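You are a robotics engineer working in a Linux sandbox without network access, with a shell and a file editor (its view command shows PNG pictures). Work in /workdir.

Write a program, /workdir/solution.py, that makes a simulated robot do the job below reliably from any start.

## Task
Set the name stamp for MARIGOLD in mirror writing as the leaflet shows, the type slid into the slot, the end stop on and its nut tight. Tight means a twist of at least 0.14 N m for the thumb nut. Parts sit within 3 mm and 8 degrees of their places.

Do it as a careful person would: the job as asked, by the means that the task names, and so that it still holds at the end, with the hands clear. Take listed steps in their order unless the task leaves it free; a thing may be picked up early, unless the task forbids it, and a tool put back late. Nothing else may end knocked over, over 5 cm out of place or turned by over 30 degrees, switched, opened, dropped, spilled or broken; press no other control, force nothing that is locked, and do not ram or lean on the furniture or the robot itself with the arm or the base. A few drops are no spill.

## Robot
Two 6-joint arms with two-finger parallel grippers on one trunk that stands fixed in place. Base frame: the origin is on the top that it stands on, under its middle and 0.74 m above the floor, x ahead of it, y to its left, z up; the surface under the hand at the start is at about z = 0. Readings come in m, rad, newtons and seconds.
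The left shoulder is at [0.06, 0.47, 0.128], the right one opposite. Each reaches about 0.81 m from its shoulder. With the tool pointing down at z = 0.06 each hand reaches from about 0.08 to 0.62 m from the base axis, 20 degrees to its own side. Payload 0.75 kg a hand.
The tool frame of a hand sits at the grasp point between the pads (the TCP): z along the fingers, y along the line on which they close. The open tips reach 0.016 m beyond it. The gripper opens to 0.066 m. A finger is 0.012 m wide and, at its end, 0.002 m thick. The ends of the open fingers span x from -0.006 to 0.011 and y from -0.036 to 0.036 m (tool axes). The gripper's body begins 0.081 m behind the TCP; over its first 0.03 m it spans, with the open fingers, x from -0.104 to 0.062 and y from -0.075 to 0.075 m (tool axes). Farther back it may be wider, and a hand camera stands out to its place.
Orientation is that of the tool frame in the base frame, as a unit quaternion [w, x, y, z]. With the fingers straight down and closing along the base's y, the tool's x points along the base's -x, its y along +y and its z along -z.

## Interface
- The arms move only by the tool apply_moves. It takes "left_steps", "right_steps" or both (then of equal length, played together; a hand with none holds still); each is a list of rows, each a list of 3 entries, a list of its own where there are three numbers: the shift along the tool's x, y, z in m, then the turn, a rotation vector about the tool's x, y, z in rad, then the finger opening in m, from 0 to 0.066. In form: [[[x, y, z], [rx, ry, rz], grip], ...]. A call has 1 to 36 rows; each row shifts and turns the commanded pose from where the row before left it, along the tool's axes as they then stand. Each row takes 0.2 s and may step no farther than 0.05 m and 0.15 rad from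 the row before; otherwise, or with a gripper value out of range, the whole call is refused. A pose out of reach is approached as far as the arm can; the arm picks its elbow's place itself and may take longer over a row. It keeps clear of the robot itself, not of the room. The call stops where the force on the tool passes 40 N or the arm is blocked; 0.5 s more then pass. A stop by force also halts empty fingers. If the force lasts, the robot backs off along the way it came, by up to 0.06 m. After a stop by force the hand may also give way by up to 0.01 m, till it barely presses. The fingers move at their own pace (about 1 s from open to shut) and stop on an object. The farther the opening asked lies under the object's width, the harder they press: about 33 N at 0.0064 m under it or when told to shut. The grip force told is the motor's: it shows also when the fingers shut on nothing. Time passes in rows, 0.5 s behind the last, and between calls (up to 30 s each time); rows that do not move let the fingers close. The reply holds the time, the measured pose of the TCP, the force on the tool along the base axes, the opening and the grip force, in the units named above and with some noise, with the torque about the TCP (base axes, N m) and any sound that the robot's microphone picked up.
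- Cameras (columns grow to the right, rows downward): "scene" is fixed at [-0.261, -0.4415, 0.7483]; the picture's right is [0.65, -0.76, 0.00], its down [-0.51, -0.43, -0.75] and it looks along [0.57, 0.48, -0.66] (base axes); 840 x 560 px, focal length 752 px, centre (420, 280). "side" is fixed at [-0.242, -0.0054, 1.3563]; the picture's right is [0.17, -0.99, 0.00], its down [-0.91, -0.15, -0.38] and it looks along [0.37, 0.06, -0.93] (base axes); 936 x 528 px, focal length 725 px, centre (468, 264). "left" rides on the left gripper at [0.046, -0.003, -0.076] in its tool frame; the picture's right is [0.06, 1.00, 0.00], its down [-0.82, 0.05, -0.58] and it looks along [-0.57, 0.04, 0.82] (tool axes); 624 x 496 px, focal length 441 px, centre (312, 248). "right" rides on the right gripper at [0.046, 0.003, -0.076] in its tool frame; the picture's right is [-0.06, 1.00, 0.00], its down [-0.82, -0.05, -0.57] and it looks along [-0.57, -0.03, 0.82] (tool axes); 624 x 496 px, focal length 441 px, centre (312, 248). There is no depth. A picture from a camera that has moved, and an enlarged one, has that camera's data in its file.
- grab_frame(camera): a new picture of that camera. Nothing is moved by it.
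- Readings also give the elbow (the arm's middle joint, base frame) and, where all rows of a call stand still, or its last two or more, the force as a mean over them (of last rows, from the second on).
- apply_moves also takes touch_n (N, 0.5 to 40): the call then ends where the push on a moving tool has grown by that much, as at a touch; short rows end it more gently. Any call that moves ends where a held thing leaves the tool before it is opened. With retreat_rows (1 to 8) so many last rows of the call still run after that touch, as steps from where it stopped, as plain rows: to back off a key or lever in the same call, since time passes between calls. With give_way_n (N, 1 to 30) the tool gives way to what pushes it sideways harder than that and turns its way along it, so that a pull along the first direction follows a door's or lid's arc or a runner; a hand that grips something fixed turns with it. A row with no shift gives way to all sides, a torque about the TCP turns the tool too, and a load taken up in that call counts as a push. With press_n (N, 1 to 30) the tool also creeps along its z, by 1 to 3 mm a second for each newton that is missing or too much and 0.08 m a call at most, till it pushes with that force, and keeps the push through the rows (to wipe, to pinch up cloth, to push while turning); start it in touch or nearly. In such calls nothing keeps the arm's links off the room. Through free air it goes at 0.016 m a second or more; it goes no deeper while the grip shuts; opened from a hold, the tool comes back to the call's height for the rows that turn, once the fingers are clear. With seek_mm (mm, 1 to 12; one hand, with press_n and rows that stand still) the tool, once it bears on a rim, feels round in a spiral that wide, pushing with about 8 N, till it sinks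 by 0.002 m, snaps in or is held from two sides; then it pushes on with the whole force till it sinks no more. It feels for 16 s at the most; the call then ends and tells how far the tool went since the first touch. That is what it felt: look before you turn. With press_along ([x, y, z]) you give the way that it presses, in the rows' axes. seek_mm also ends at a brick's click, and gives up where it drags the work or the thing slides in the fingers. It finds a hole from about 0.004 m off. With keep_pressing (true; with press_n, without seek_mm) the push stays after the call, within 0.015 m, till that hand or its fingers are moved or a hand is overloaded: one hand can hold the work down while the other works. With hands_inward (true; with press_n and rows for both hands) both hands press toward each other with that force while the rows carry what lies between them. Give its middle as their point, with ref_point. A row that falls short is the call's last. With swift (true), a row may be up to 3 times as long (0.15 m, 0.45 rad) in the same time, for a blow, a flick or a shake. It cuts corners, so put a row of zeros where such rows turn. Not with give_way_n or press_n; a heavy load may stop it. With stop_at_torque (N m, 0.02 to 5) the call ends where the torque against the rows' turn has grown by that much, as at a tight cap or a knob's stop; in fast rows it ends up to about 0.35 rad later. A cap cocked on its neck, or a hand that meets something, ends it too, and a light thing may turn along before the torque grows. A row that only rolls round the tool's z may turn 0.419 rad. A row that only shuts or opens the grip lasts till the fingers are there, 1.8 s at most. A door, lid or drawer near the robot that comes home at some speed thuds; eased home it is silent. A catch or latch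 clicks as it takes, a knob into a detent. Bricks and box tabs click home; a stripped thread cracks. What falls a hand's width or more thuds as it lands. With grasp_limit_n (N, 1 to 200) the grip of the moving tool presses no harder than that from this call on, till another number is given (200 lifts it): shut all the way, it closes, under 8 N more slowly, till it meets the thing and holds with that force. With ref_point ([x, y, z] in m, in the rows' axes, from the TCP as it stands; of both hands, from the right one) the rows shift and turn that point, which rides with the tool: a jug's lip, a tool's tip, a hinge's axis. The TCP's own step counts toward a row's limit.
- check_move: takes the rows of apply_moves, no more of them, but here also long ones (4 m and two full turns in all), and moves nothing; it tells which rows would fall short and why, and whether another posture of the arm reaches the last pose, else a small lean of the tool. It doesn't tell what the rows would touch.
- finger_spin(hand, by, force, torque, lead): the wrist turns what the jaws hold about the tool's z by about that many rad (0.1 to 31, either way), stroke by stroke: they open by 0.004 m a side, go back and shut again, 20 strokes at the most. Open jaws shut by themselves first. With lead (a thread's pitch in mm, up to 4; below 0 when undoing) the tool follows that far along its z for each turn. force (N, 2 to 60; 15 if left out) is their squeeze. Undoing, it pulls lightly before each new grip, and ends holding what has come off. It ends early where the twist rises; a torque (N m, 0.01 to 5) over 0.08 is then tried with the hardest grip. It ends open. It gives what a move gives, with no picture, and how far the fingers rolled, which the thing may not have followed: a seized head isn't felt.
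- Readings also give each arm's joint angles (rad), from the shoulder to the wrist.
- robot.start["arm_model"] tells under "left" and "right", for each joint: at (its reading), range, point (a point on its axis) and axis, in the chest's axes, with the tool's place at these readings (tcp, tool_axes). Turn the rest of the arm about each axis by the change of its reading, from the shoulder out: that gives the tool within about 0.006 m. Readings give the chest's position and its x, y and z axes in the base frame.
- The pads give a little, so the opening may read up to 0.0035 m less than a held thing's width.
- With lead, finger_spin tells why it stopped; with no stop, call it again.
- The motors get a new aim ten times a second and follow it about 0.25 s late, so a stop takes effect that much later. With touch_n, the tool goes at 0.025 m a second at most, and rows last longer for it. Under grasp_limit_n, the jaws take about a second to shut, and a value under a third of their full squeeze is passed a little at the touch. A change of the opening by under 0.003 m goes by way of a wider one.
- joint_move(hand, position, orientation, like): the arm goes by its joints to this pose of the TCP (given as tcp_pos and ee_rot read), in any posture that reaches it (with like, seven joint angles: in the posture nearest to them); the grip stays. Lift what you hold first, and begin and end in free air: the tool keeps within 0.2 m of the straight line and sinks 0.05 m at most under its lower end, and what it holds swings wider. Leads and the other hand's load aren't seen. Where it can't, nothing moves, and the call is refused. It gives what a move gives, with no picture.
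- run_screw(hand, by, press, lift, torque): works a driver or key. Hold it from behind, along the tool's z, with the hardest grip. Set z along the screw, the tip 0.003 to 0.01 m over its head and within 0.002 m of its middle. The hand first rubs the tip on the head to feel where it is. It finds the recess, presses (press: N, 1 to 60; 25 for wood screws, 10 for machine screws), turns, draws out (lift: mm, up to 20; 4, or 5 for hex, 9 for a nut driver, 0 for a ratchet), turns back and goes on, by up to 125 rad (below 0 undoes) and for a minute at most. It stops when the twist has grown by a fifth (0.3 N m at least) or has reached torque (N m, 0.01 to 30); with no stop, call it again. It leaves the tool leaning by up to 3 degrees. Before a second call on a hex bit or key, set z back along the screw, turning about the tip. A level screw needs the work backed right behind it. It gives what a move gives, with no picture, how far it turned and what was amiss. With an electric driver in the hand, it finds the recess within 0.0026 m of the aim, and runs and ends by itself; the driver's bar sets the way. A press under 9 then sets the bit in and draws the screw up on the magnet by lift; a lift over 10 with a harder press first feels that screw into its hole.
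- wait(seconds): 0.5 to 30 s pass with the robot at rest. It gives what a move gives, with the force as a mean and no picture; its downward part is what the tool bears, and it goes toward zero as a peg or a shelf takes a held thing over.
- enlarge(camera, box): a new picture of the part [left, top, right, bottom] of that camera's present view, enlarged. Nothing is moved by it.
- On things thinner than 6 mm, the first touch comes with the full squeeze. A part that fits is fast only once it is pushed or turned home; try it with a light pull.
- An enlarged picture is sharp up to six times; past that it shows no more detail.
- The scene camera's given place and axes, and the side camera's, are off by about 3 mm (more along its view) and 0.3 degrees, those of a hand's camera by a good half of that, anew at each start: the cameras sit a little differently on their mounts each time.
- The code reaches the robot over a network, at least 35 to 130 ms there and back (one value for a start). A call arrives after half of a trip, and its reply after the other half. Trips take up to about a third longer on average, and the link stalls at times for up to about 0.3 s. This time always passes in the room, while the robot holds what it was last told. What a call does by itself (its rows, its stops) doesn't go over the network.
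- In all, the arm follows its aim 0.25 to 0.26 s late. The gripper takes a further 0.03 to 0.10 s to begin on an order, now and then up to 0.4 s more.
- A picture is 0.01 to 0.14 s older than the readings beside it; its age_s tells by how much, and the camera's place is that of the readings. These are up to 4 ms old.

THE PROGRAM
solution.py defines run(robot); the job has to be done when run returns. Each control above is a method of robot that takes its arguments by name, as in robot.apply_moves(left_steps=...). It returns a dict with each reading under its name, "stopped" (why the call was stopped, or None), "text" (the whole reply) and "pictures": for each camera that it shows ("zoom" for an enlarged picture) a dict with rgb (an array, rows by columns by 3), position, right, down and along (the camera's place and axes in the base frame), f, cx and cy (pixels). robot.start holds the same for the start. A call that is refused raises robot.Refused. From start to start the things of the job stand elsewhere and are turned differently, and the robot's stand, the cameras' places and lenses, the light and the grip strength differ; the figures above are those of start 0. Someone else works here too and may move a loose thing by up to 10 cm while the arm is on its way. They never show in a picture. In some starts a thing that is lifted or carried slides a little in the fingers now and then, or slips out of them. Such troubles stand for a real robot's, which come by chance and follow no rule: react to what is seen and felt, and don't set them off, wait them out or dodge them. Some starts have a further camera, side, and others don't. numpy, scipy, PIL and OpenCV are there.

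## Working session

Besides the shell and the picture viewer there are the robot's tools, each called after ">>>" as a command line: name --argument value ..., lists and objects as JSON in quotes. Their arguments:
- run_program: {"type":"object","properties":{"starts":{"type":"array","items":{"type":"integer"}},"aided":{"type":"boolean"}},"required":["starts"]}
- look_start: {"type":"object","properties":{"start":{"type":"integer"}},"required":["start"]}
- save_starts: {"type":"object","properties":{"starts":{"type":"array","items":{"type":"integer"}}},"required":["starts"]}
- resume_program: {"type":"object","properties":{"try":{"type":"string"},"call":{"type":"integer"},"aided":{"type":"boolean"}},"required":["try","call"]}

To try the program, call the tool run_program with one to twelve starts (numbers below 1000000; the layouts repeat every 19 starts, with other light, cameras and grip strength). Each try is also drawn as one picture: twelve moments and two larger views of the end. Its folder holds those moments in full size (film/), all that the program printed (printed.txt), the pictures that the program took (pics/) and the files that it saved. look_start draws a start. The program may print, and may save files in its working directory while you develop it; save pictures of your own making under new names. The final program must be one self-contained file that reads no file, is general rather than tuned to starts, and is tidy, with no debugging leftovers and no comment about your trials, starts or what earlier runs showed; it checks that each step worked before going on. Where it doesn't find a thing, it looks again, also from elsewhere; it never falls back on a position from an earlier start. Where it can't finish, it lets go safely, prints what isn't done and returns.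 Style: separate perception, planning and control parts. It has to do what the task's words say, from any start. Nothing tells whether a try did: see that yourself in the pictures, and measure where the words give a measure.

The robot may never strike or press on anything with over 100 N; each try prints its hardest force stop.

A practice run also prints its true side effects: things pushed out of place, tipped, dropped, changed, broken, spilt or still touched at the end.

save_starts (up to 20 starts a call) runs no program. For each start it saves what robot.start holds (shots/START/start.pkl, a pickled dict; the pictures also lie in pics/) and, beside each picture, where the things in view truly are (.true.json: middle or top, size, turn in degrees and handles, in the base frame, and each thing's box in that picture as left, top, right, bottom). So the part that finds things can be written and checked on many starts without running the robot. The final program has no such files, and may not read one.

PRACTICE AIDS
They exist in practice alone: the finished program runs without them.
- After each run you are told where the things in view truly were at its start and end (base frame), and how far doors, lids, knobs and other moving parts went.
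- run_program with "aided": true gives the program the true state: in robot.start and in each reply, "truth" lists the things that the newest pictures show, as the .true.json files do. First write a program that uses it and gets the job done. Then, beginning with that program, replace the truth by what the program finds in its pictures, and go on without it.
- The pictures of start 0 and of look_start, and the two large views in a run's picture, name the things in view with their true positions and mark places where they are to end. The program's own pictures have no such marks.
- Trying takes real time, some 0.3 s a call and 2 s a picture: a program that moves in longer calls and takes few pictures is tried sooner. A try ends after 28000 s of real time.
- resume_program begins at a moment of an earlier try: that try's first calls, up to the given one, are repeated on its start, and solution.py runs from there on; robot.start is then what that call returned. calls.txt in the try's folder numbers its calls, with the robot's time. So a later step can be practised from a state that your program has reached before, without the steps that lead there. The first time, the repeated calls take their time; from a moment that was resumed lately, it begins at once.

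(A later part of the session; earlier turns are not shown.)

```bash
cd /workdir; cat src/f_job.py
```

```text
# ======================================================================================
# The job
# ======================================================================================

class Unfinished(Exception):
    """A step could not be done."""


class Workshop:
    """Both arms at the table: getting about, looking, and taking and setting down loose things."""

    def __init__(self, robot):
        self.link, self.scene = Link(robot), Scene()
        linkages = {side: Linkage(side) for side in SIDES}
        mounts = {side: inverse(linkages[side].tool(self.link.angles(side))) @ Picture.stated_camera(robot.start["pictures"][side])
                  for side in SIDES}
        self.fixed_cameras = [name for name in robot.start["pictures"] if name not in SIDES]
        self.calibration = Calibration(linkages, mounts, upright(330, 0, -90 * DEG))
        self.scene.holder = Thing(HOLDER, self.calibration.holder)
        self.planner = Planner(self.scene, self.calibration)
        self.arms = {side: Arm(self.link, side, self.calibration) for side in SIDES}
        self.working, self.lost, self.tried_picks = None, None, []

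    # ---- getting about

    def rest_posture(self, side):
        linkage = self.calibration.linkages[side]
        return linkage.solve(pose((320, 0.8 * linkage.shoulder[1], 230)) @ pointing(0, 0))

    def travel(self, arm, angles, grip=None):
        """Take an arm to a posture round everything, the other arm having made way."""
        if self.working not in (None, arm):
            self.park(self.working)
        self.working = arm
        opening = max(arm.opening, grip or 0)
        arm.relax()
        arm.follow(self.planner.route(arm.side, arm.angles, angles, opening, arm.load), 110 if arm.load else 170, grip, free=True)

    def move(self, arm, tool, grip=None):
        self.travel(arm, self.calibration.readings(arm.side, tool), grip)

    def park(self, arm):
        self.travel(arm, self.rest_posture(arm.side))
        self.working = None

    # ---- looking

    def note_holder(self, arm, picture, reach):
        """Find the holder in a hand's picture and improve the calibration with it."""
        wide = reach > 20
        guesses = [raised(guess, height) for guess in turned(self.calibration.holder, np.arange(-10, 11, 2.5) * DEG if wide else (0,))
                   for height in ((-20, -10, 0, 10, 20) if wide else (0,))]
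        fit = locate(picture, HOLDER, guesses, reach, belief([reach] * 3, [reach / 4.4] * 3), self.scene.set, 1.3 if wide else 0.8)
        if fit.score < 0.7 or fit.seen < 0.08:
            return False
        self.calibration.add(arm.side, arm.angles, picture.camera, fit)
        self.scene.move_holder(self.calibration.holder)
        picture.camera = arm.tool @ self.calibration.mount(arm.side)
        return True

    def look_at(self, arm, target, reach, **manner):
        angles = self.planner.view(arm.side, arm.angles, target, reach, **manner)
        if angles is None:
            return None
        with suppress(OutOfReach):
            self.travel(arm, angles, 66)
        return arm.look()

    def calibrate(self, arm):
        """Learn an arm's errors from views of the holder, first from afar and then from close by."""
        outward = -90 * DEG if arm.side == "left" else 90 * DEG
        views = ((0, 240, 0, 0), (60, 190, 100, 0), (-70, 150, 180, 15), (75, 140, 180, 10), (0, 280, 90, 25),
                 (-70, 150, 0, -15), (75, 140, 0, -10), (0, 200, -70, 0))
        good = 0
        for along, reach, yaw, tilt in views:
            target = transform(self.calibration.holder, (along, 0, SLOT_FLOOR))
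            picture = self.look_at(arm, target, reach if good else 240, yaw=outward - np.sign(outward) * yaw * DEG, tilt=tilt * DEG)
            if picture and self.note_holder(arm, picture, 50 if good < 1 else 25 if good < 3 else 12):
                good += 1
                if good > 3:
                    self.scene.note_floor(picture)
                    self.scene.note_things(picture)
        if good < 4:
            raise Unfinished("the holder was not found")

    def inspect(self, arm, target, reach=290, tilt=20 * DEG, row=-0.2, yaw=None):
        picture = self.look_at(arm, target, reach, tilt=tilt, row=row, yaw=yaw)
        if picture:
            self.note_holder(arm, picture, 6)
            self.scene.note_floor(picture)
            self.scene.note_things(picture)
        return picture

    def survey(self, arm, least, yaw=None):
        """Look over what isn't known of an arm's half of the mat."""
        while (spot := self.scene.least_seen(np.sign(arm.linkage.shoulder[1]), least)) is not None:
            self.scene.mark(spot, 20 if self.inspect(arm, spot + (0, 0, 10), yaw=yaw) else 50, True)

    def prepare(self):
        for arm in self.arms.values():
            arm.swing(self.rest_posture(arm.side))
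        pictures = [Picture(self.link.frame(name)) for name in self.fixed_cameras]
        for picture in pictures:
            self.scene.note_floor(picture)
        self.calibration.start_from(find_holder(pictures)[0])
        self.scene.move_holder(self.calibration.holder)
        for arm in self.arms.values():
            self.calibrate(arm)
            self.survey(arm, 0.08)
        return True

    def look_round(self, spot):
        """Close, slanting pictures of a spot from three sides."""
        arm = self.arms["left" if spot[1] > 0 else "right"]
        pictures = [self.inspect(arm, spot, 185, -10 * DEG, -0.3, yaw * DEG) for yaw in (0, 120, 240)]
        return [picture for picture in pictures if picture]

    def look_for(self, shape, spot, radius, yaw=None):
        """Look anew round a spot for a thing that has gone from its place; it may have fallen over, or onto the holder."""
        known = list(self.scene.loose)
        self.scene.mark(spot, radius, False)
        for arm in sorted(self.arms.values(), key=lambda arm: arm is not self.working):
            self.survey(arm, 0.02, yaw)
        new = [thing for thing in self.scene.loose if all(distance(thing.middle, other.middle) > 12 for other in known)]
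        looks = []
        for place, reach in [(thing.middle, 22) for thing in new] + self.scene.suspects(spot, radius):
            looks.append((self.look_round(place), shape, place, reach))
            if self.scene.note_fallen(*looks[-1], leaning=False) and len(looks) >= len(new) and not self.scene.lacks(shape):
                return
        for look in looks[:5]:
            if self.scene.lacks(shape):
                self.scene.note_fallen(*look, leaning=True)

    def find(self, shape):
        """The loose things of a shape. What was lost is looked for first, and what is still missing then all over."""
        if self.lost:
            self.look_for(self.lost.shape, self.lost.middle, 130)
            self.lost = None
        for yaw in (None, 180 * DEG):
            if self.scene.lacks(shape):
                self.look_for(shape, self.scene.holder.middle, 700, yaw)
        if not self.scene.all_of(shape):
            raise Unfinished(f"the {shape.name} was not found")
        return self.scene.all_of(shape)

    def lose(self, thing):
        self.scene.loose.remove(thing)
        self.lost = thing

    def holder_in(self, picture, others=()):
        """The holder's pose as a close picture shows it; this takes up what the calibration misses there."""
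        expected = self.scene.holder.pose
        fit = locate(picture, HOLDER, [expected], 3, belief([1.5] * 3, [0.4] * 3), self.scene.set + list(others), 0.5)
        return fit.pose if fit.score > 0.7 and distance(fit.pose[:3, 3], expected[:3, 3]) < 4.5 else expected

    def note_load(self, arm, picture, others=(), lifted=True):
        """Measure how the held thing sits in the hand."""
        fit = find_held(picture, arm.load.shape, arm.tool, arm.load.seat, lifted, others)
        if fit.score < 0.55:
            raise Mishap(f"the {arm.load.shape.name} is not seen in the hand")
        arm.load = arm.load._replace(seat=inverse(arm.tool) @ fit.pose)
        return Thing(fit.shape, fit.pose, 1)

    # ---- taking and setting down

    def take(self, pick):
        """Grip a loose thing and lift it; false where it isn't there as thought, or the grip fails."""
        arm, thing = self.arms[pick.side], pick.thing
        self.tried_picks.append(pick)
        self.move(arm, backed(thing.pose @ pick.grasp.hold), pick.opening)
        prior = belief((8, 8, 1), (0.3, 0.3, 5)) if thing.standing else belief((4, 4, 1), (2, 2, 4))
        picture = arm.look()
        fit = locate(picture, thing.shape, [thing.pose], 9, prior, self.scene.fixed)
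        if fit.score < (0.72 if thing.standing else 0.55):
            self.lose(thing)
            return False
        read = read_closely(picture, fit, self.scene.fixed) if thing.standing and thing.shape in TYPE.values() else fit
        thing.shape, thing.pose = read.shape, read.pose
        if read is not fit:
            return False
        if not self.grip(arm, thing, pick.grasp):
            self.lose(thing)
            return False
        self.scene.loose.remove(thing)
        self.note_load(arm, arm.look(), lifted=False)
        arm.rise(LIFT)
        return True

    def grip(self, arm, thing, grasp, others=()):
        """From above a thing, go down round it and shut the fingers; where that fails, come up again."""
        shape, place, opening = thing.shape, thing.pose, arm.grip
        prior = belief((3, 3, 1), (0.5, 0.5, 3)) if thing.standing else belief((3, 3, 1), (2, 2, 3))
        arm.glide(backed(place @ grasp.hold, 17), free=True)
        for near in (False, True):
            fit = locate(arm.look(), shape, [place], 4, prior, others, 0.5)
            if fit.score < (0.6 if thing.standing else 0.5):
                break
            place = fit.pose
            if not near:
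                room = max(1, (opening - grasp.width) / 2 - 2.5)
                arm.settle(backed(place @ grasp.hold, 17) @ pose(FINGERTIP), pose(FINGERTIP), (4, room, 4), (4, 4, 4))
                arm.glide(place @ grasp.hold, 25)
                continue
            tolerance = ((0.7, 1.5, 1.5), (1.5, 1.2, 30)) if shape is NUT else ((1.5, 2, 2), (2.5, 2.5, 3))
            arm.settle(place @ grasp.hold @ pose(FINGERTIP), pose(FINGERTIP), *tolerance, 6)
            if arm.shut_on(shape, place, grasp):
                return True
        arm.withdraw()
        return False

    def put_down(self, arm, place):
        """Set what the hand holds on the mat, as near to a pose as it sits in the hand."""
        self.move(arm, raised(place, LIFT) @ inverse(arm.load.seat))
        with suppress(Mishap):
            self.note_load(arm, arm.look())
        arm.glide(raised(place, 5) @ inverse(arm.load.seat), free=True)
        arm.glide(raised(place, -1.5) @ inverse(arm.load.seat), 15)
        self.lost = Thing(arm.load.shape, place)
        arm.let_go()
        arm.withdraw()

    def fetch(self, shape, tilts, goals, setting):
        """Take a thing so that it can be set at one of the goals; where it lies badly, it is first moved or stood up."""
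        for _ in range(12):
            things = self.find(shape)
            fallen = [thing for thing in things if not thing.standing]
            pick = None if fallen else self.planner.best_pick(things, tilts, goals, setting, self.tried_picks)
            ferry = None if pick and pick.cost < 3.5 else self.planner.best_pick(
                fallen or things, range(-175, 181, 5) if fallen else range(-45, 46, 5),
                self.planner.ferry_goals(shape, fallen or things, bool(fallen)), self.planner.lowering, self.tried_picks)
            if ferry and (not pick or ferry.cost + 3 < pick.cost):
                if self.take(ferry):
                    self.put_down(self.arms[ferry.side], ferry.goal)
                    if not fallen:
                        self.scene.loose.append(self.lost)
                        self.lost = None
            elif not pick:
                self.lose((fallen or things)[0])
            elif self.take(pick):
                return self.arms[pick.side], pick.goal
        raise Unfinished(f"the {shape.name} could not be taken")

    def recover(self):
        """After a mishap: get the hand up and empty."""
        arm = self.working
        if arm is None:
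            return
        if arm.load and not arm.holding:
            self.lost, arm.load = Thing(arm.load.shape, arm.tool @ arm.load.seat), None
        if not arm.load and arm.grip == 0:
            arm.let_go()
        arm.rise(25)
        if arm.load:
            with suppress(Mishap):
                self.note_load(arm, arm.look())
            shape, grasp = arm.load.shape, Grasp(inverse(arm.load.seat), arm.load.width, False, 0)
            as_held = shape.grounded(pose(turn=difference(arm.tool @ arm.load.seat, np.eye(4))[3:]))
            goals = self.planner.ferry_goals(shape, fallen=True) + [(pose(spot) @ as_held, 30) for spot in self.planner.free_spots(shape)]
            self.put_down(arm, min(goals, key=lambda goal: goal[1] + self.planner.lowering(arm.side, grasp, goal[0]))[0])


class Stamp(Workshop):
    """The steps of the leaflet."""

    # The twist asked for is 0.14 N m; the reading also holds the wrist's own friction.
    TWIST, LEAST_TWIST = 0.24, 0.21

    def persist(self, step):
        """Repeat a step, clearing up after each mishap, till it tells that it is done."""
        troubled = False
        for _ in range(14):
            try:
                if troubled:
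                    self.recover()
                troubled = False
                if step():
                    self.tried_picks = []
                    return
            except Mishap:
                troubled = True
        raise Unfinished("it failed again and again")

    def lower_into(self, arm, place, hover, point, shifts, degrees, swing=9):
        """Lower the held thing to its place in the holder's frame, a point of it lined up from the hover height on."""
        gripped = arm.load.seat

        def sight(others=()):
            picture = arm.look()
            held = self.note_load(arm, picture, others)
            if abs(difference(arm.load.seat, gripped)[4]) > swing * DEG:
                raise Mishap(f"the {held.shape.name} has swung in the hand")
            return self.holder_in(picture, [held])

        self.move(arm, self.scene.holder.pose @ raised(place, hover + 20) @ inverse(arm.load.seat))
        for _ in range(4):
            holder = sight()
            arm.glide(holder @ raised(place, hover + 1) @ inverse(arm.load.seat), 30, free=True)
            for _ in range(3):
                holder = sight()
                if not arm.settle(holder @ raised(place, hover) @ pose(point), arm.load.seat @ pose(point), shifts, degrees, 5):
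                    break
            arm.glide(holder @ raised(place, -2) @ inverse(arm.load.seat), 12)
            holder = sight([Thing(HOLDER, holder)])
            error = difference(inverse(holder) @ arm.tool @ arm.load.seat, place)
            if error[2] < 2.8 and distance(error[3:5], 0) < 4 * DEG:
                return holder
            arm.rise(hover + 12)
        raise Mishap(f"the {arm.load.shape.name} doesn't go down into the holder")

    def note_last(self, arm, nearest):
        """Measure where along the slot the newest thing in the holder stands; if it doesn't stand there, it is lost."""
        picture, thing = arm.look(), self.scene.set[-1]
        holder = self.holder_in(picture)
        place = inverse(self.scene.holder.pose) @ thing.pose
        facing = about_z(np.pi * round(heading(place) / np.pi))
        starts = [holder @ in_slot(along) @ facing for along in np.arange(max(nearest, place[0, 3] - 8), max(nearest, place[0, 3]) + 9, 1.5)]
        others = [Thing(HOLDER, holder)] + self.scene.set[:-1]
        fit = best_fit(refine(picture, thing.shape, start, start, belief((2, 1, 1), (1, 1, 2), holder), others) for start in starts)
        place = inverse(holder) @ fit.pose
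        if fit.score < 0.68 or place[2, 3] > SLOT_FLOOR + 3:
            self.lost = self.scene.set.pop()
            raise Mishap(f"the {thing.shape.name} is not seen standing in the holder")
        thing.pose = self.scene.holder.pose @ place
        return holder, place

    def turns_up_set(self, shape, first, last):
        """Whether a thing that was lost from sight stands in the slot between two places; then it counts as set."""
        for thing in self.find(shape):
            place = inverse(self.scene.holder.pose) @ thing.pose
            if place[2, 2] > 0.98 and first < place[0, 3] < last and abs(place[1, 3]) < 3 and place[2, 3] < STUD_TOP + 3:
                self.scene.loose.remove(thing)
                self.scene.set.append(thing)
                return True
        return False

    def leave_in_holder(self, arm):
        self.scene.set.append(Thing(arm.load.shape, arm.tool @ arm.load.seat))
        arm.let_go()

    # ---- the type

    def slide(self, arm, holder, home):
        """Slide the held piece, which stands flat in the slot, toward its home; let go and note where it then is."""
        self.scene.set.pop()
        now = inverse(holder) @ arm.tool @ arm.load.seat
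        hold = about_z(np.pi * round(heading(now) / np.pi)) @ inverse(arm.load.seat)
        end = self.planner.slide_end(arm.side, hold, now[0, 3], home - OVERSHOOT)
        inside = max(now[0, 3] - 40, end)
        with suppress(Mishap):
            for along, speed, push in ((inside, 16, 30), (min(inside, end + 20), 24, 24), (end, 15, 24)):
                arm.glide(holder @ in_slot(along, -1) @ hold, speed, touch_n=push)
        self.leave_in_holder(arm)
        arm.withdraw()
        self.note_last(arm, home - 1)

    def enter(self, shape, home):
        """Stand a piece in the open end of the slot, grip it anew so that it stays flat, and slide it in."""
        goals = [(about_z(turn), 0) for turn in np.arange(0, 6, shape.symmetry)]
        arm, goal = self.fetch(shape, range(-35, 36, 5), goals, partial(self.planner.entering, shape=shape, home=home))
        self.lower_into(arm, in_slot(ENTRY) @ goal, 8.5, (0, 0, 0), (3, 0.8, 2.5), (1.5, 2, 1.5))
        grasp = Grasp(inverse(arm.load.seat), arm.load.width, False, 0)
        self.leave_in_holder(arm)
        holder, place = self.note_last(arm, LIPS_START)
        if arm.shut_on(shape, holder @ upright(*place[:2, 3], heading(place), SLOT_FLOOR), grasp):
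            self.slide(arm, holder, home)
        else:
            arm.withdraw()

    def set_type(self, index):
        """Work toward having one piece of the row at home; true once it is."""
        shape = ROW[index]
        home = SLOT_END + sum(piece.width for piece in ROW[:index]) + shape.width / 2
        if len(self.scene.set) == index and not self.turns_up_set(shape, SLOT_END, LIPS_START + shape.width / 2 + 2):
            self.enter(shape, home)
        thing = self.scene.set[index]
        place = inverse(self.scene.holder.pose) @ thing.pose
        if place[0, 3] < home + 1.6:
            return True
        sliding = partial(self.planner.sliding, shape=shape, start=place[0, 3], home=home)
        pick = self.planner.best_pick([thing], range(-35, 36, 5), [(about_z(heading(place)), 0)], sliding, self.tried_picks)
        if pick is None:
            raise Unfinished(f"the {shape.name} can't be reached in the slot")
        self.tried_picks.append(pick)
        arm = self.arms[pick.side]
        self.move(arm, backed(thing.pose @ pick.grasp.hold), pick.grasp.width + 16)
        holder, _ = self.note_last(arm, home - 1)
        if self.grip(arm, thing, pick.grasp, self.scene.fixed[:-1]):
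            self.slide(arm, holder, home)
        return False

    # ---- the end stop and its nut

    def put_stop(self):
        place = in_slot(STUD - STOP_HOLE)

        def setting(side, grasp, goal):
            hole_in_view = grasp.hold[0, 0] < 0
            cost = self.planner.lowering(side, grasp, self.scene.holder.pose @ goal, self.scene.fixed)
            return cost if hole_in_view and not grasp.crosswise else np.inf

        arm, _ = self.fetch(STOP, range(-20, 21, 5), [(place, 0)], setting)
        self.lower_into(arm, place, STUD_TOP - SLOT_FLOOR + 3, (STOP_HOLE, 0, 0), (0.6, 0.6, 2.2), (1.5, 1.5, 0.8))
        self.leave_in_holder(arm)
        arm.withdraw()
        self.note_last(arm, place[0, 3] - 2)
        return True

    def start_nut(self):
        """Set the nut on the stud and give it its first turn, pressing lightly."""
        strokes = {side: self.planner.stroke(side) for side in SIDES}
        arm, _ = self.fetch(NUT, [0], [(np.eye(4), 0)], lambda side, *_: 5.7 - strokes[side][1] if strokes[side][1] > 2 else np.inf)
        posture, turn = strokes[arm.side]
        yaw = heading(inverse(self.scene.holder.pose) @ arm.linkage.tool(posture) @ arm.load.seat)
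        place = upright(STUD, 0, yaw, STUD_TOP)
        holder = self.lower_into(arm, place, 4, (0, 0, 0), (0.5, 0.5, 2.2), (1.5, 1.5, 8), 3.5)
        arm.glide(holder @ raised(place, -3.5) @ inverse(arm.load.seat), 12)
        self.scene.set.append(Thing(NUT, self.scene.holder.pose @ place))
        arm.load = None
        arm.roll(turn - abs(arm.aim[5] - posture[5]), 0.3)

    def regrip_nut(self, arm, posture):
        """Get the fingers round the nut at the start of a stroke and shut them; returns how high the nut stands."""
        nut, opening = self.scene.set[-1], 2 * NUT_RADIUS + 12
        if distance(arm.tool[:3, 3], nut.middle) < 24:
            arm.set_grip(opening)
            arm.roll((posture[5] - arm.aim[5]) * arm.linkage.signs[5])
        else:
            self.move(arm, backed(self.calibration.tool(arm.side, posture), 35), opening)
        for _ in range(3):
            picture = arm.look()
            holder = self.holder_in(picture)
            height = nut.pose[2, 3]
            guesses = [holder @ pose((STUD, 0, height - step)) for step in (0, 1.5)]
            fit = locate(picture, NUT, guesses, 3, belief((0.7, 0.7, 2), (0.5, 0.5, 1)), [Thing(HOLDER, holder)], 0.4)
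            if fit.score < 0.6:
                self.lost = self.scene.set.pop()
                raise Mishap("the nut is not seen on the stud")
            nut.pose = self.scene.holder.pose @ inverse(holder) @ fit.pose
            tips = pose((0, 0, FINGERTIP[2]))
            goal = pose(fit.pose[:3, 3] + (0, 0, 5.5)) @ pointing(heading(arm.tool) + np.pi, 0)
            if distance(goal[:3, 3], (arm.tool @ tips)[:3, 3]) > 9:
                arm.glide(backed(goal, FINGERTIP[2]), 25)
                continue
            arm.settle(goal, tips, (1, 1.2, 2.6), (1.5, 1.5, 30), 6)
            break
        arm.set_grip(0)
        if abs(arm.opening - 2 * NUT_RADIUS + 1) > 2.5:
            raise Mishap("the fingers miss the nut")
        return nut.pose[2, 3]

    def twist_home(self, arm):
        """Turn on in small steps; returns the most twist that the nut bore over two of them before the fingers slipped."""
        twists, borne = [0.0], 0.0
        while len(twists) < 16 and borne < self.TWIST:
            arm.roll(0.04)
            twists.append(arm.twist)
            borne = max(borne, np.mean(twists[-2:]))
        return borne

    def tighten_nut(self):
        """Run the nut down, stroke by stroke, and twist it tight."""
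        if self.scene.set[-1].shape is not NUT and not self.turns_up_set(NUT, STUD - 3, STUD + 3):
            self.start_nut()
        arm = max(self.arms.values(), key=lambda arm: self.planner.stroke(arm.side)[1] + 3 * (arm is self.working and arm.grip == 0))
        posture, turn = self.planner.stroke(arm.side)
        seated, twists = False, []
        for rolled in np.arange(turn, 100, turn):
            height = self.regrip_nut(arm, posture)
            if rolled > 38 and height > STUD_TOP - 2.5:
                seat = inverse(arm.tool) @ self.scene.set.pop().pose
                arm.load = Load(NUT, 2 * NUT_RADIUS, seat)
                raise Mishap("the nut doesn't take the thread")
            if seated:
                twists.append(self.twist_home(arm))
                if max(twists) >= (self.TWIST if len(twists) < 4 else self.LEAST_TWIST):
                    break
            try:
                seated = False
                arm.roll(turn - abs(arm.aim[5] - posture[5]), 0.3, stop_at_torque=0.12)
            except Mishap:
                seated = True
        else:
            raise Unfinished("the nut doesn't get tight")
        arm.let_go()
        arm.withdraw()
        if height > SLOT_FLOOR + STOP_PLATE + 3.5:
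            raise Unfinished("the nut jams above the end stop")
        return True

    def leave(self):
        """Put down whatever is still held and take both hands away."""
        for _ in range(3):
            with suppress(Mishap):
                if self.working and (self.working.load or self.working.grip == 0):
                    self.recover()
                if self.working:
                    self.park(self.working)
                return


def run(robot):
    stamp = Stamp(robot)
    steps = [("finding the parts", stamp.prepare)]
    steps += [(f"setting the {shape.name}", partial(stamp.set_type, index)) for index, shape in enumerate(ROW)]
    steps += [("putting on the end stop", stamp.put_stop), ("tightening the nut", stamp.tighten_nut)]
    for index, (_, step) in enumerate(steps):
        try:
            stamp.persist(step)
        except Unfinished as trouble:
            print(f"Stopped, as {trouble}. Not done: {', '.join(name for name, _ in steps[index:])}.")
            break
    else:
        print("The stamp is set for MARIGOLD, the end stop is on and its nut is tight.")
    stamp.leave()
```

>>> run_program --starts '[110,111,112,113,114,115,116,117,118]'

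```text
start 110: the program ran to its end; ended at 1097 s after 663 calls; force stops 0; side effects: none; picture: runs/024_start110/film.png
truly, at the start (base frame, m): blank spacer middle [0.273, 0.268, 0.011], turned -143.0 degrees; letter d type middle [0.245, -0.153, 0.013], turned -58.0 degrees; letter l type middle [0.274, 0.034, 0.013], turned 25.0 degrees; letter o type middle [0.39, -0.166, 0.013], turned 24.0 degrees; letter g type middle [0.319, 0.253, 0.013], turned -98.0 degrees; letter i type middle [0.121, -0.132, 0.013], turned -43.0 degrees; letter r type middle [0.095, 0.236, 0.013], turned 1.0 degrees; letter a type middle [0.197, -0.137, 0.013], turned -73.0 degrees; letter m type middle [0.283, 0.191, 0.013], turned -143.0 degrees; blank spacer middle [0.392, 0.027, 0.011], turned -127.0 degrees; end stop middle [0.219, -0.027, 0.01], turned -159.0 degrees; thumb nut middle [0.245, 0.39, 0.007], turned 54.0 degrees; type holder middle [0.335, 0.02, 0.021], turned -90.0 degrees; letter e type middle [0.39, 0.28, 0.013], turned -87.0 degrees; leaflet middle [0.553, 0.293, 0.133], turned -85.0 degrees; letter n type middle [0.39, -0.24, 0.013], turned -94.0 degrees
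truly, at the end (base frame, m): blank spacer middle [0.334, 0.124, 0.031], turned 90.0 degrees; letter d type middle [0.334, 0.109, 0.033], turned -90.0 degrees; letter l type middle [0.335, 0.094, 0.033], turned -90.0 degrees; letter o type middle [0.334, 0.077, 0.033], turned -90.0 degrees; letter g type middle [0.334, 0.059, 0.033], turned -90.0 degrees; letter i type middle [0.335, 0.045, 0.033], turned -90.0 degrees; letter r type middle [0.334, 0.031, 0.033], turned -90.0 degrees; letter a type middle [0.335, 0.014, 0.033], turned -90.0 degrees; letter m type middle [0.335, -0.005, 0.033], turned -90.0 degrees; blank spacer middle [0.335, -0.022, 0.031], turned 90.0 degrees; end stop middle [0.335, -0.063, 0.03], turned -90.0 degrees; thumb nut middle [0.335, -0.083, 0.032], turned -111.0 degrees; buckle middle [0.225, -0.448, 0.016], turned -90.0 degrees; letter e type middle [0.39, 0.28, 0.013], turned -87.0 degrees; knurled nut middle [0.43, -0.45, 0.005], turned -90.0 degrees; lead ring middle [0.225, -0.512, 0.016], turned -90.0 degrees
The stamp is set for MARIGOLD, the end stop is on and its nut is tight.

start 111: the program ran to its end; ended at 1042 s after 650 calls; force stops 0; side effects: none; picture: runs/024_start111/film.png
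truly, at the start (base frame, m): blank spacer middle [0.166, 0.023, 0.011], turned -127.0 degrees; letter d type middle [0.182, -0.065, 0.013], turned -92.0 degrees; letter l type middle [0.214, -0.098, 0.013], turned 92.0 degrees; letter o type middle [0.312, -0.27, 0.013], turned -107.0 degrees; letter g type middle [0.206, 0.283, 0.013], turned 10.0 degrees; letter i type middle [0.219, 0.006, 0.013], turned -166.0 degrees; letter r type middle [0.368, 0.277, 0.013], turned 29.0 degrees; letter a type middle [0.263, -0.163, 0.013], turned 179.0 degrees; letter m type middle [0.256, -0.09, 0.013], turned -85.0 degrees; blank spacer middle [0.395, -0.059, 0.011], turned -151.0 degrees; end stop middle [0.389, 0.145, 0.01], turned 115.0 degrees; thumb nut middle [0.416, 0.077, 0.007], turned -17.0 degrees; type holder middle [0.335, -0.03, 0.021], turned -90.0 degrees; letter e type middle [0.39, 0.23, 0.013], turned -87.0 degrees; letter n type middle [0.39, -0.29, 0.013], turned -94.0 degrees; pattern card middle [0.543, -0.133, 0.076], turned -96.0 degrees
truly, at the end (base frame, m): blank spacer middle [0.336, 0.074, 0.031], turned 90.0 degrees; letter d type middle [0.335, 0.06, 0.033], turned -90.0 degrees; letter l type middle [0.336, 0.044, 0.033], turned -90.0 degrees; letter o type middle [0.336, 0.028, 0.033], turned 90.0 degrees; letter g type middle [0.335, 0.009, 0.033], turned -90.0 degrees; letter i type middle [0.335, -0.005, 0.033], turned -90.0 degrees; letter r type middle [0.335, -0.018, 0.033], turned -90.0 degrees; letter a type middle [0.335, -0.035, 0.033], turned -90.0 degrees; letter m type middle [0.335, -0.055, 0.033], turned -90.0 degrees; blank spacer middle [0.335, -0.071, 0.031], turned 90.0 degrees; end stop middle [0.335, -0.113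, 0.029], turned -91.0 degrees; thumb nut middle [0.335, -0.133, 0.032], turned 178.0 degrees; letter n type middle [0.39, -0.29, 0.013], turned -94.0 degrees; buckle middle [0.225, -0.498, 0.016], turned -90.0 degrees; letter e type middle [0.39, 0.23, 0.013], turned -87.0 degrees; knurled nut middle [0.43, -0.5, 0.005], turned -90.0 degrees
The stamp is set for MARIGOLD, the end stop is on and its nut is tight.

start 112: the program ran to its end; ended at 992 s after 585 calls; force stops 1, the hardest at 40 N; side effects: none; picture: runs/024_start112/film.png
truly, at the start (base frame, m): blank spacer middle [0.228, 0.056, 0.011], turned 21.0 degrees; letter d type middle [0.075, -0.053, 0.013], turned 172.0 degrees; letter l type middle [0.127, 0.066, 0.013], turned -142.0 degrees; letter o type middle [0.288, -0.299, 0.013], turned -131.0 degrees; letter g type middle [0.359, 0.332, 0.013], turned -28.0 degrees; letter i type middle [0.446, 0.03, 0.013], turned 127.0 degrees; letter r type middle [0.341, 0.246, 0.013], turned -114.0 degrees; letter a type middle [0.341, -0.177, 0.013], turned -149.0 degrees; letter m type middle [0.241, -0.103, 0.013], turned 37.0 degrees; blank spacer middle [0.153, -0.044, 0.011], turned 54.0 degrees; end stop middle [0.236, 0.245, 0.01], turned -177.0 degrees; thumb nut middle [0.445, 0.094, 0.007], turned 39.0 degrees; letter n type middle [0.39, -0.24, 0.013], turned -94.0 degrees; type holder middle [0.335, 0.02, 0.021], turned -90.0 degrees; letter e type middle [0.39, 0.28, 0.013], turned -87.0 degrees; pattern card middle [0.568, -0.079, 0.076], turned -81.0 degrees
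truly, at the end (base frame, m): blank spacer middle [0.335, 0.124, 0.031], turned -90.0 degrees; letter d type middle [0.335, 0.109, 0.033], turned -90.0 degrees; letter l type middle [0.335, 0.094, 0.033], turned -90.0 degrees; letter o type middle [0.335, 0.077, 0.033], turned -90.0 degrees; letter g type middle [0.335, 0.059, 0.033], turned -90.0 degrees; letter i type middle [0.335, 0.045, 0.033], turned 90.0 degrees; letter r type middle [0.335, 0.031, 0.033], turned -90.0 degrees; letter a type middle [0.335, 0.014, 0.033], turned -90.0 degrees; letter m type middle [0.335, -0.005, 0.033], turned -90.0 degrees; blank spacer middle [0.335, -0.022, 0.031], turned 90.0 degrees; end stop middle [0.334, -0.063, 0.029], turned -90.0 degrees; thumb nut middle [0.335, -0.083, 0.032], turned -122.0 degrees; buckle middle [0.225, -0.448, 0.016], turned -90.0 degrees; letter e type middle [0.39, 0.28, 0.013], turned -87.0 degrees; knurled nut middle [0.43, -0.45, 0.005], turned -90.0 degrees; letter n type middle [0.39, -0.24, 0.013], turned -94.0 degrees
The stamp is set for MARIGOLD, the end stop is on and its nut is tight.

start 113: the program ran to its end; ended at 1389 s after 775 calls; force stops 0; side effects: none; picture: runs/024_start113/film.png
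truly, at the start (base frame, m): blank spacer middle [0.129, 0.275, 0.011], turned 94.0 degrees; letter d type middle [0.339, -0.235, 0.013], turned -168.0 degrees; letter l type middle [0.444, 0.034, 0.013], turned 162.0 degrees; letter o type middle [0.399, -0.168, 0.013], turned -31.0 degrees; letter g type middle [0.154, 0.104, 0.013], turned -138.0 degrees; letter i type middle [0.148, 0.032, 0.013], turned 145.0 degrees; letter r type middle [0.168, 0.21, 0.013], turned 34.0 degrees; letter a type middle [0.11, -0.261, 0.013], turned -22.0 degrees; letter m type middle [0.433, -0.044, 0.013], turned 120.0 degrees; blank spacer middle [0.228, 0.031, 0.011], turned -22.0 degrees; end stop middle [0.241, -0.193, 0.01], turned -155.0 degrees; thumb nut middle [0.252, 0.286, 0.007], turned -86.0 degrees; leaflet middle [0.549, 0.29, 0.133], turned -98.0 degrees; type holder middle [0.335, 0.02, 0.021], turned -90.0 degrees; letter e type middle [0.39, 0.28, 0.013], turned -87.0 degrees; letter n type middle [0.39, -0.24, 0.013], turned -94.0 degrees
truly, at the end (base frame, m): blank spacer middle [0.335, 0.124, 0.031], turned -90.0 degrees; letter d type middle [0.335, 0.109, 0.033], turned -90.0 degrees; letter l type middle [0.335, 0.094, 0.033], turned -90.0 degrees; letter o type middle [0.335, 0.077, 0.033], turned 90.0 degrees; letter g type middle [0.335, 0.059, 0.033], turned -90.0 degrees; letter i type middle [0.335, 0.045, 0.033], turned 90.0 degrees; letter r type middle [0.335, 0.031, 0.033], turned -90.0 degrees; letter a type middle [0.335, 0.014, 0.033], turned -90.0 degrees; letter m type middle [0.335, -0.005, 0.033], turned -90.0 degrees; blank spacer middle [0.335, -0.022, 0.031], turned -90.0 degrees; end stop middle [0.335, -0.063, 0.029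], turned -90.0 degrees; thumb nut middle [0.335, -0.083, 0.032], turned -88.0 degrees; buckle middle [0.225, -0.448, 0.016], turned -90.0 degrees; letter e type middle [0.39, 0.28, 0.013], turned -87.0 degrees; knurled nut middle [0.43, -0.45, 0.005], turned -90.0 degrees; letter n type middle [0.39, -0.24, 0.013], turned -94.0 degrees
The stamp is set for MARIGOLD, the end stop is on and its nut is tight.

start 114: the program ran to its end; ended at 1323 s after 757 calls; force stops 0; side effects: none; picture: runs/024_start114/film.png
truly, at the start (base frame, m): blank spacer middle [0.176, -0.006, 0.011], turned -104.0 degrees; letter d type middle [0.152, -0.106, 0.013], turned -126.0 degrees; letter l type middle [0.251, 0.119, 0.013], turned -24.0 degrees; letter o type middle [0.259, -0.099, 0.013], turned 166.0 degrees; letter g type middle [0.136, 0.27, 0.013], turned -177.0 degrees; letter i type middle [0.231, -0.293, 0.013], turned 77.0 degrees; letter r type middle [0.49, 0.054, 0.013], turned -137.0 degrees; letter a type middle [0.225, 0.007, 0.013], turned -72.0 degrees; letter m type middle [0.262, 0.169, 0.013], turned 163.0 degrees; blank spacer middle [0.232, -0.196, 0.011], turned -49.0 degrees; end stop middle [0.106, 0.061, 0.01], turned 135.0 degrees; thumb nut middle [0.184, 0.145, 0.007], turned 27.0 degrees; type holder middle [0.335, 0.02, 0.021], turned -90.0 degrees; letter e type middle [0.39, 0.28, 0.013], turned -87.0 degrees; letter n type middle [0.39, -0.24, 0.013], turned -94.0 degrees; leaflet middle [0.526, 0.329, 0.133], turned -91.0 degrees
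truly, at the end (base frame, m): blank spacer middle [0.334, 0.124, 0.031], turned 90.0 degrees; letter d type middle [0.334, 0.109, 0.033], turned -90.0 degrees; letter l type middle [0.334, 0.094, 0.033], turned -90.0 degrees; letter o type middle [0.335, 0.077, 0.033], turned -90.0 degrees; letter g type middle [0.334, 0.059, 0.033], turned -90.0 degrees; letter i type middle [0.335, 0.045, 0.033], turned -90.0 degrees; letter r type middle [0.335, 0.031, 0.033], turned -90.0 degrees; letter a type middle [0.335, 0.014, 0.033], turned -90.0 degrees; letter m type middle [0.334, -0.005, 0.033], turned -90.0 degrees; blank spacer middle [0.335, -0.022, 0.031], turned 90.0 degrees; end stop middle [0.334, -0.063, 0.029], turned -90.0 degrees; thumb nut middle [0.335, -0.083, 0.032], turned -137.0 degrees; buckle middle [0.225, -0.448, 0.016], turned -90.0 degrees; letter e type middle [0.39, 0.28, 0.013], turned -87.0 degrees; leaflet middle [0.526, 0.329, 0.133], turned -91.0 degrees; knurled nut middle [0.43, -0.45, 0.005], turned -90.0 degrees
The stamp is set for MARIGOLD, the end stop is on and its nut is tight.

start 115: the program ran to its end; ended at 853 s after 531 calls; force stops 0; side effects: none; picture: runs/024_start115/film.png
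truly, at the start (base frame, m): blank spacer middle [0.075, 0.187, 0.011], turned 60.0 degrees; letter d type middle [0.078, 0.037, 0.013], turned 163.0 degrees; letter l type middle [0.154, 0.028, 0.013], turned 112.0 degrees; letter o type middle [0.151, -0.046, 0.013], turned 22.0 degrees; letter g type middle [0.293, 0.329, 0.013], turned 17.0 degrees; letter i type middle [0.181, -0.188, 0.013], turned 77.0 degrees; letter r type middle [0.165, 0.17, 0.013], turned -124.0 degrees; letter a type middle [0.359, 0.034, 0.013], turned 41.0 degrees; letter m type middle [0.137, 0.118, 0.013], turned -132.0 degrees; blank spacer middle [0.215, 0.032, 0.011], turned -24.0 degrees; end stop middle [0.362, -0.082, 0.01], turned -126.0 degrees; thumb nut middle [0.218, 0.302, 0.007], turned -7.0 degrees; pattern card middle [0.504, -0.5, 0.076], turned -90.0 degrees; knurled nut middle [0.38, -0.47, 0.005], turned -90.0 degrees; knurled nut middle [0.38, -0.4, 0.005], turned -90.0 degrees; collar strap middle [0.295, -0.652, 0.022], turned -90.0 degrees
truly, at the end (base frame, m): blank spacer middle [0.285, 0.028, 0.031], turned -90.0 degrees; letter d type middle [0.285, 0.159, 0.033], turned -90.0 degrees; letter l type middle [0.285, 0.144, 0.033], turned -90.0 degrees; letter o type middle [0.285, 0.127, 0.033], turned -90.0 degrees; letter g type middle [0.285, 0.109, 0.033], turned -90.0 degrees; letter i type middle [0.285, 0.095, 0.033], turned -90.0 degrees; letter r type middle [0.285, 0.081, 0.033], turned -90.0 degrees; letter a type middle [0.285, 0.064, 0.033], turned -90.0 degrees; letter m type middle [0.285, 0.045, 0.033], turned -90.0 degrees; blank spacer middle [0.285, 0.174, 0.031], turned 90.0 degrees; end stop middle [0.286, -0.014, 0.029],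 turned -90.0 degrees; thumb nut middle [0.285, -0.033, 0.032], turned 67.0 degrees; letter e type middle [0.34, 0.33, 0.013], turned -87.0 degrees; leaflet middle [0.503, 0.418, 0.133], turned -84.0 degrees; knurled nut middle [0.38, -0.4, 0.005], turned -90.0 degrees; knurled nut middle [0.38, -0.47, 0.005], turned -90.0 degrees
The stamp is set for MARIGOLD, the end stop is on and its nut is tight.

start 116: the program ran to its end; ended at 902 s after 571 calls; force stops 0; side effects: none; picture: runs/024_start116/film.png
truly, at the start (base frame, m): blank spacer middle [0.245, 0.164, 0.011], turned -144.0 degrees; letter d type middle [0.179, -0.06, 0.013], turned -69.0 degrees; letter l type middle [0.366, 0.258, 0.013], turned 115.0 degrees; letter o type middle [0.278, -0.206, 0.013], turned 57.0 degrees; letter g type middle [0.222, 0.095, 0.013], turned 98.0 degrees; letter i type middle [0.32, -0.141, 0.013], turned -3.0 degrees; letter r type middle [0.294, 0.328, 0.013], turned -101.0 degrees; letter a type middle [0.166, -0.218, 0.013], turned 105.0 degrees; letter m type middle [0.125, 0.24, 0.013], turned -2.0 degrees; blank spacer middle [0.23, -0.096, 0.011], turned -87.0 degrees; end stop middle [0.198, 0.213, 0.01], turned -81.0 degrees; thumb nut middle [0.228, 0.027, 0.007], turned 102.0 degrees; letter e type middle [0.39, 0.33, 0.013], turned -87.0 degrees; type holder middle [0.335, 0.07, 0.021], turned -90.0 degrees; leaflet middle [0.553, 0.393, 0.133], turned -83.0 degrees; letter n type middle [0.39, -0.19, 0.013], turned -94.0 degrees
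truly, at the end (base frame, m): blank spacer middle [0.334, 0.174, 0.031], turned -90.0 degrees; letter d type middle [0.334, 0.159, 0.033], turned -90.0 degrees; letter l type middle [0.335, 0.144, 0.033], turned -90.0 degrees; letter o type middle [0.334, 0.127, 0.033], turned -90.0 degrees; letter g type middle [0.334, 0.109, 0.033], turned -90.0 degrees; letter i type middle [0.334, 0.095, 0.033], turned 90.0 degrees; letter r type middle [0.334, 0.081, 0.033], turned -90.0 degrees; letter a type middle [0.335, 0.064, 0.033], turned -90.0 degrees; letter m type middle [0.335, 0.045, 0.033], turned -90.0 degrees; blank spacer middle [0.335, 0.028, 0.031], turned -90.0 degrees; end stop middle [0.334, -0.013, 0.03], turned -90.0 degrees; thumb nut middle [0.335, -0.033, 0.032], turned 155.0 degrees; letter e type middle [0.39, 0.33, 0.013], turned -87.0 degrees; buckle middle [0.225, -0.398, 0.016], turned -90.0 degrees; lead ring middle [0.225, -0.462, 0.016], turned -90.0 degrees; knurled nut middle [0.43, -0.4, 0.005], turned -90.0 degrees
The stamp is set for MARIGOLD, the end stop is on and its nut is tight.

start 117: the program ran to its end; ended at 1914 s after 1318 calls; force stops 3, the hardest at 55 N; side effects: none; picture: runs/024_start117/film.png
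truly, at the start (base frame, m): blank spacer middle [0.134, 0.039, 0.011], turned 20.0 degrees; letter d type middle [0.144, -0.228, 0.013], turned 176.0 degrees; letter l type middle [0.232, 0.146, 0.013], turned 150.0 degrees; letter o type middle [0.256, -0.166, 0.013], turned 14.0 degrees; letter g type middle [0.223, -0.048, 0.013], turned -173.0 degrees; letter i type middle [0.081, -0.101, 0.013], turned -11.0 degrees; letter r type middle [0.246, 0.03, 0.013], turned -26.0 degrees; letter a type middle [0.193, -0.114, 0.013], turned 117.0 degrees; letter m type middle [0.131, 0.124, 0.013], turned -131.0 degrees; blank spacer middle [0.393, 0.094, 0.011], turned 49.0 degrees; end stop middle [0.144, 0.306, 0.01], turned -155.0 degrees; thumb nut middle [0.292, 0.258, 0.007], turned -77.0 degrees; type holder middle [0.335, 0.02, 0.021], turned -90.0 degrees; pattern card middle [0.511, -0.137, 0.076], turned -99.0 degrees; letter n type middle [0.39, -0.24, 0.013], turned -94.0 degrees; letter e type middle [0.39, 0.28, 0.013], turned -87.0 degrees
truly, at the end (base frame, m): blank spacer middle [0.335, 0.124, 0.031], turned 90.0 degrees; letter d type middle [0.335, 0.11, 0.033], turned -90.0 degrees; letter l type middle [0.335, 0.094, 0.033], turned -90.0 degrees; letter o type middle [0.335, 0.077, 0.033], turned 90.0 degrees; letter g type middle [0.335, 0.059, 0.033], turned -90.0 degrees; letter i type middle [0.335, 0.045, 0.033], turned -90.0 degrees; letter r type middle [0.335, 0.031, 0.033], turned -90.0 degrees; letter a type middle [0.335, 0.014, 0.033], turned -90.0 degrees; letter m type middle [0.335, -0.005, 0.033], turned -90.0 degrees; blank spacer middle [0.335, -0.022, 0.031], turned -90.0 degrees; end stop middle [0.335, -0.063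, 0.029], turned -91.0 degrees; thumb nut middle [0.335, -0.083, 0.032], turned 110.0 degrees; buckle middle [0.225, -0.448, 0.016], turned -90.0 degrees; letter e type middle [0.39, 0.28, 0.013], turned -87.0 degrees; knurled nut middle [0.43, -0.45, 0.005], turned -90.0 degrees; leaflet middle [0.537, 0.359, 0.133], turned -94.0 degrees
Stopped, as it failed again and again. Not done: tightening the nut.

start 118: the program ran to its end; ended at 908 s after 565 calls; force stops 0; side effects: none; picture: runs/024_start118/film.png
truly, at the start (base frame, m): blank spacer middle [0.238, 0.208, 0.011], turned -170.0 degrees; letter d type middle [0.192, -0.076, 0.013], turned 137.0 degrees; letter l type middle [0.039, 0.287, 0.013], turned 142.0 degrees; letter o type middle [0.418, 0.003, 0.013], turned 46.0 degrees; letter g type middle [0.208, 0.101, 0.013], turned -163.0 degrees; letter i type middle [0.088, 0.114, 0.013], turned -86.0 degrees; letter r type middle [0.294, 0.313, 0.013], turned 121.0 degrees; letter a type middle [0.268, -0.132, 0.013], turned -93.0 degrees; letter m type middle [0.195, 0.175, 0.013], turned 96.0 degrees; blank spacer middle [0.259, 0.103, 0.011], turned 132.0 degrees; end stop middle [0.061, -0.157, 0.01], turned -166.0 degrees; thumb nut middle [0.444, -0.085, 0.007], turned -8.0 degrees; type holder middle [0.335, 0.07, 0.021], turned -90.0 degrees; letter n type middle [0.39, -0.19, 0.013], turned -94.0 degrees; pattern card middle [0.576, -0.1, 0.076], turned -89.0 degrees; letter e type middle [0.39, 0.33, 0.013], turned -87.0 degrees
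truly, at the end (base frame, m): blank spacer middle [0.335, 0.174, 0.031], turned -90.0 degrees; letter d type middle [0.335, 0.16, 0.033], turned -90.0 degrees; letter l type middle [0.335, 0.144, 0.033], turned -90.0 degrees; letter o type middle [0.335, 0.128, 0.033], turned 90.0 degrees; letter g type middle [0.335, 0.109, 0.033], turned -90.0 degrees; letter i type middle [0.334, 0.095, 0.033], turned -90.0 degrees; letter r type middle [0.334, 0.082, 0.033], turned -90.0 degrees; letter a type middle [0.335, 0.065, 0.033], turned -90.0 degrees; letter m type middle [0.334, 0.045, 0.033], turned -90.0 degrees; blank spacer middle [0.334, 0.029, 0.031], turned -90.0 degrees; end stop middle [0.335, -0.012, 0.03], turned -90.0 degrees; thumb nut middle [0.335, -0.033, 0.032], turned 156.0 degrees; letter e type middle [0.39, 0.33, 0.013], turned -87.0 degrees; buckle middle [0.225, -0.398, 0.016], turned -90.0 degrees; lead ring middle [0.225, -0.462, 0.016], turned -90.0 degrees; knurled nut middle [0.43, -0.4, 0.005], turned -90.0 degrees
The stamp is set for MARIGOLD, the end stop is on and its nut is tight.
```

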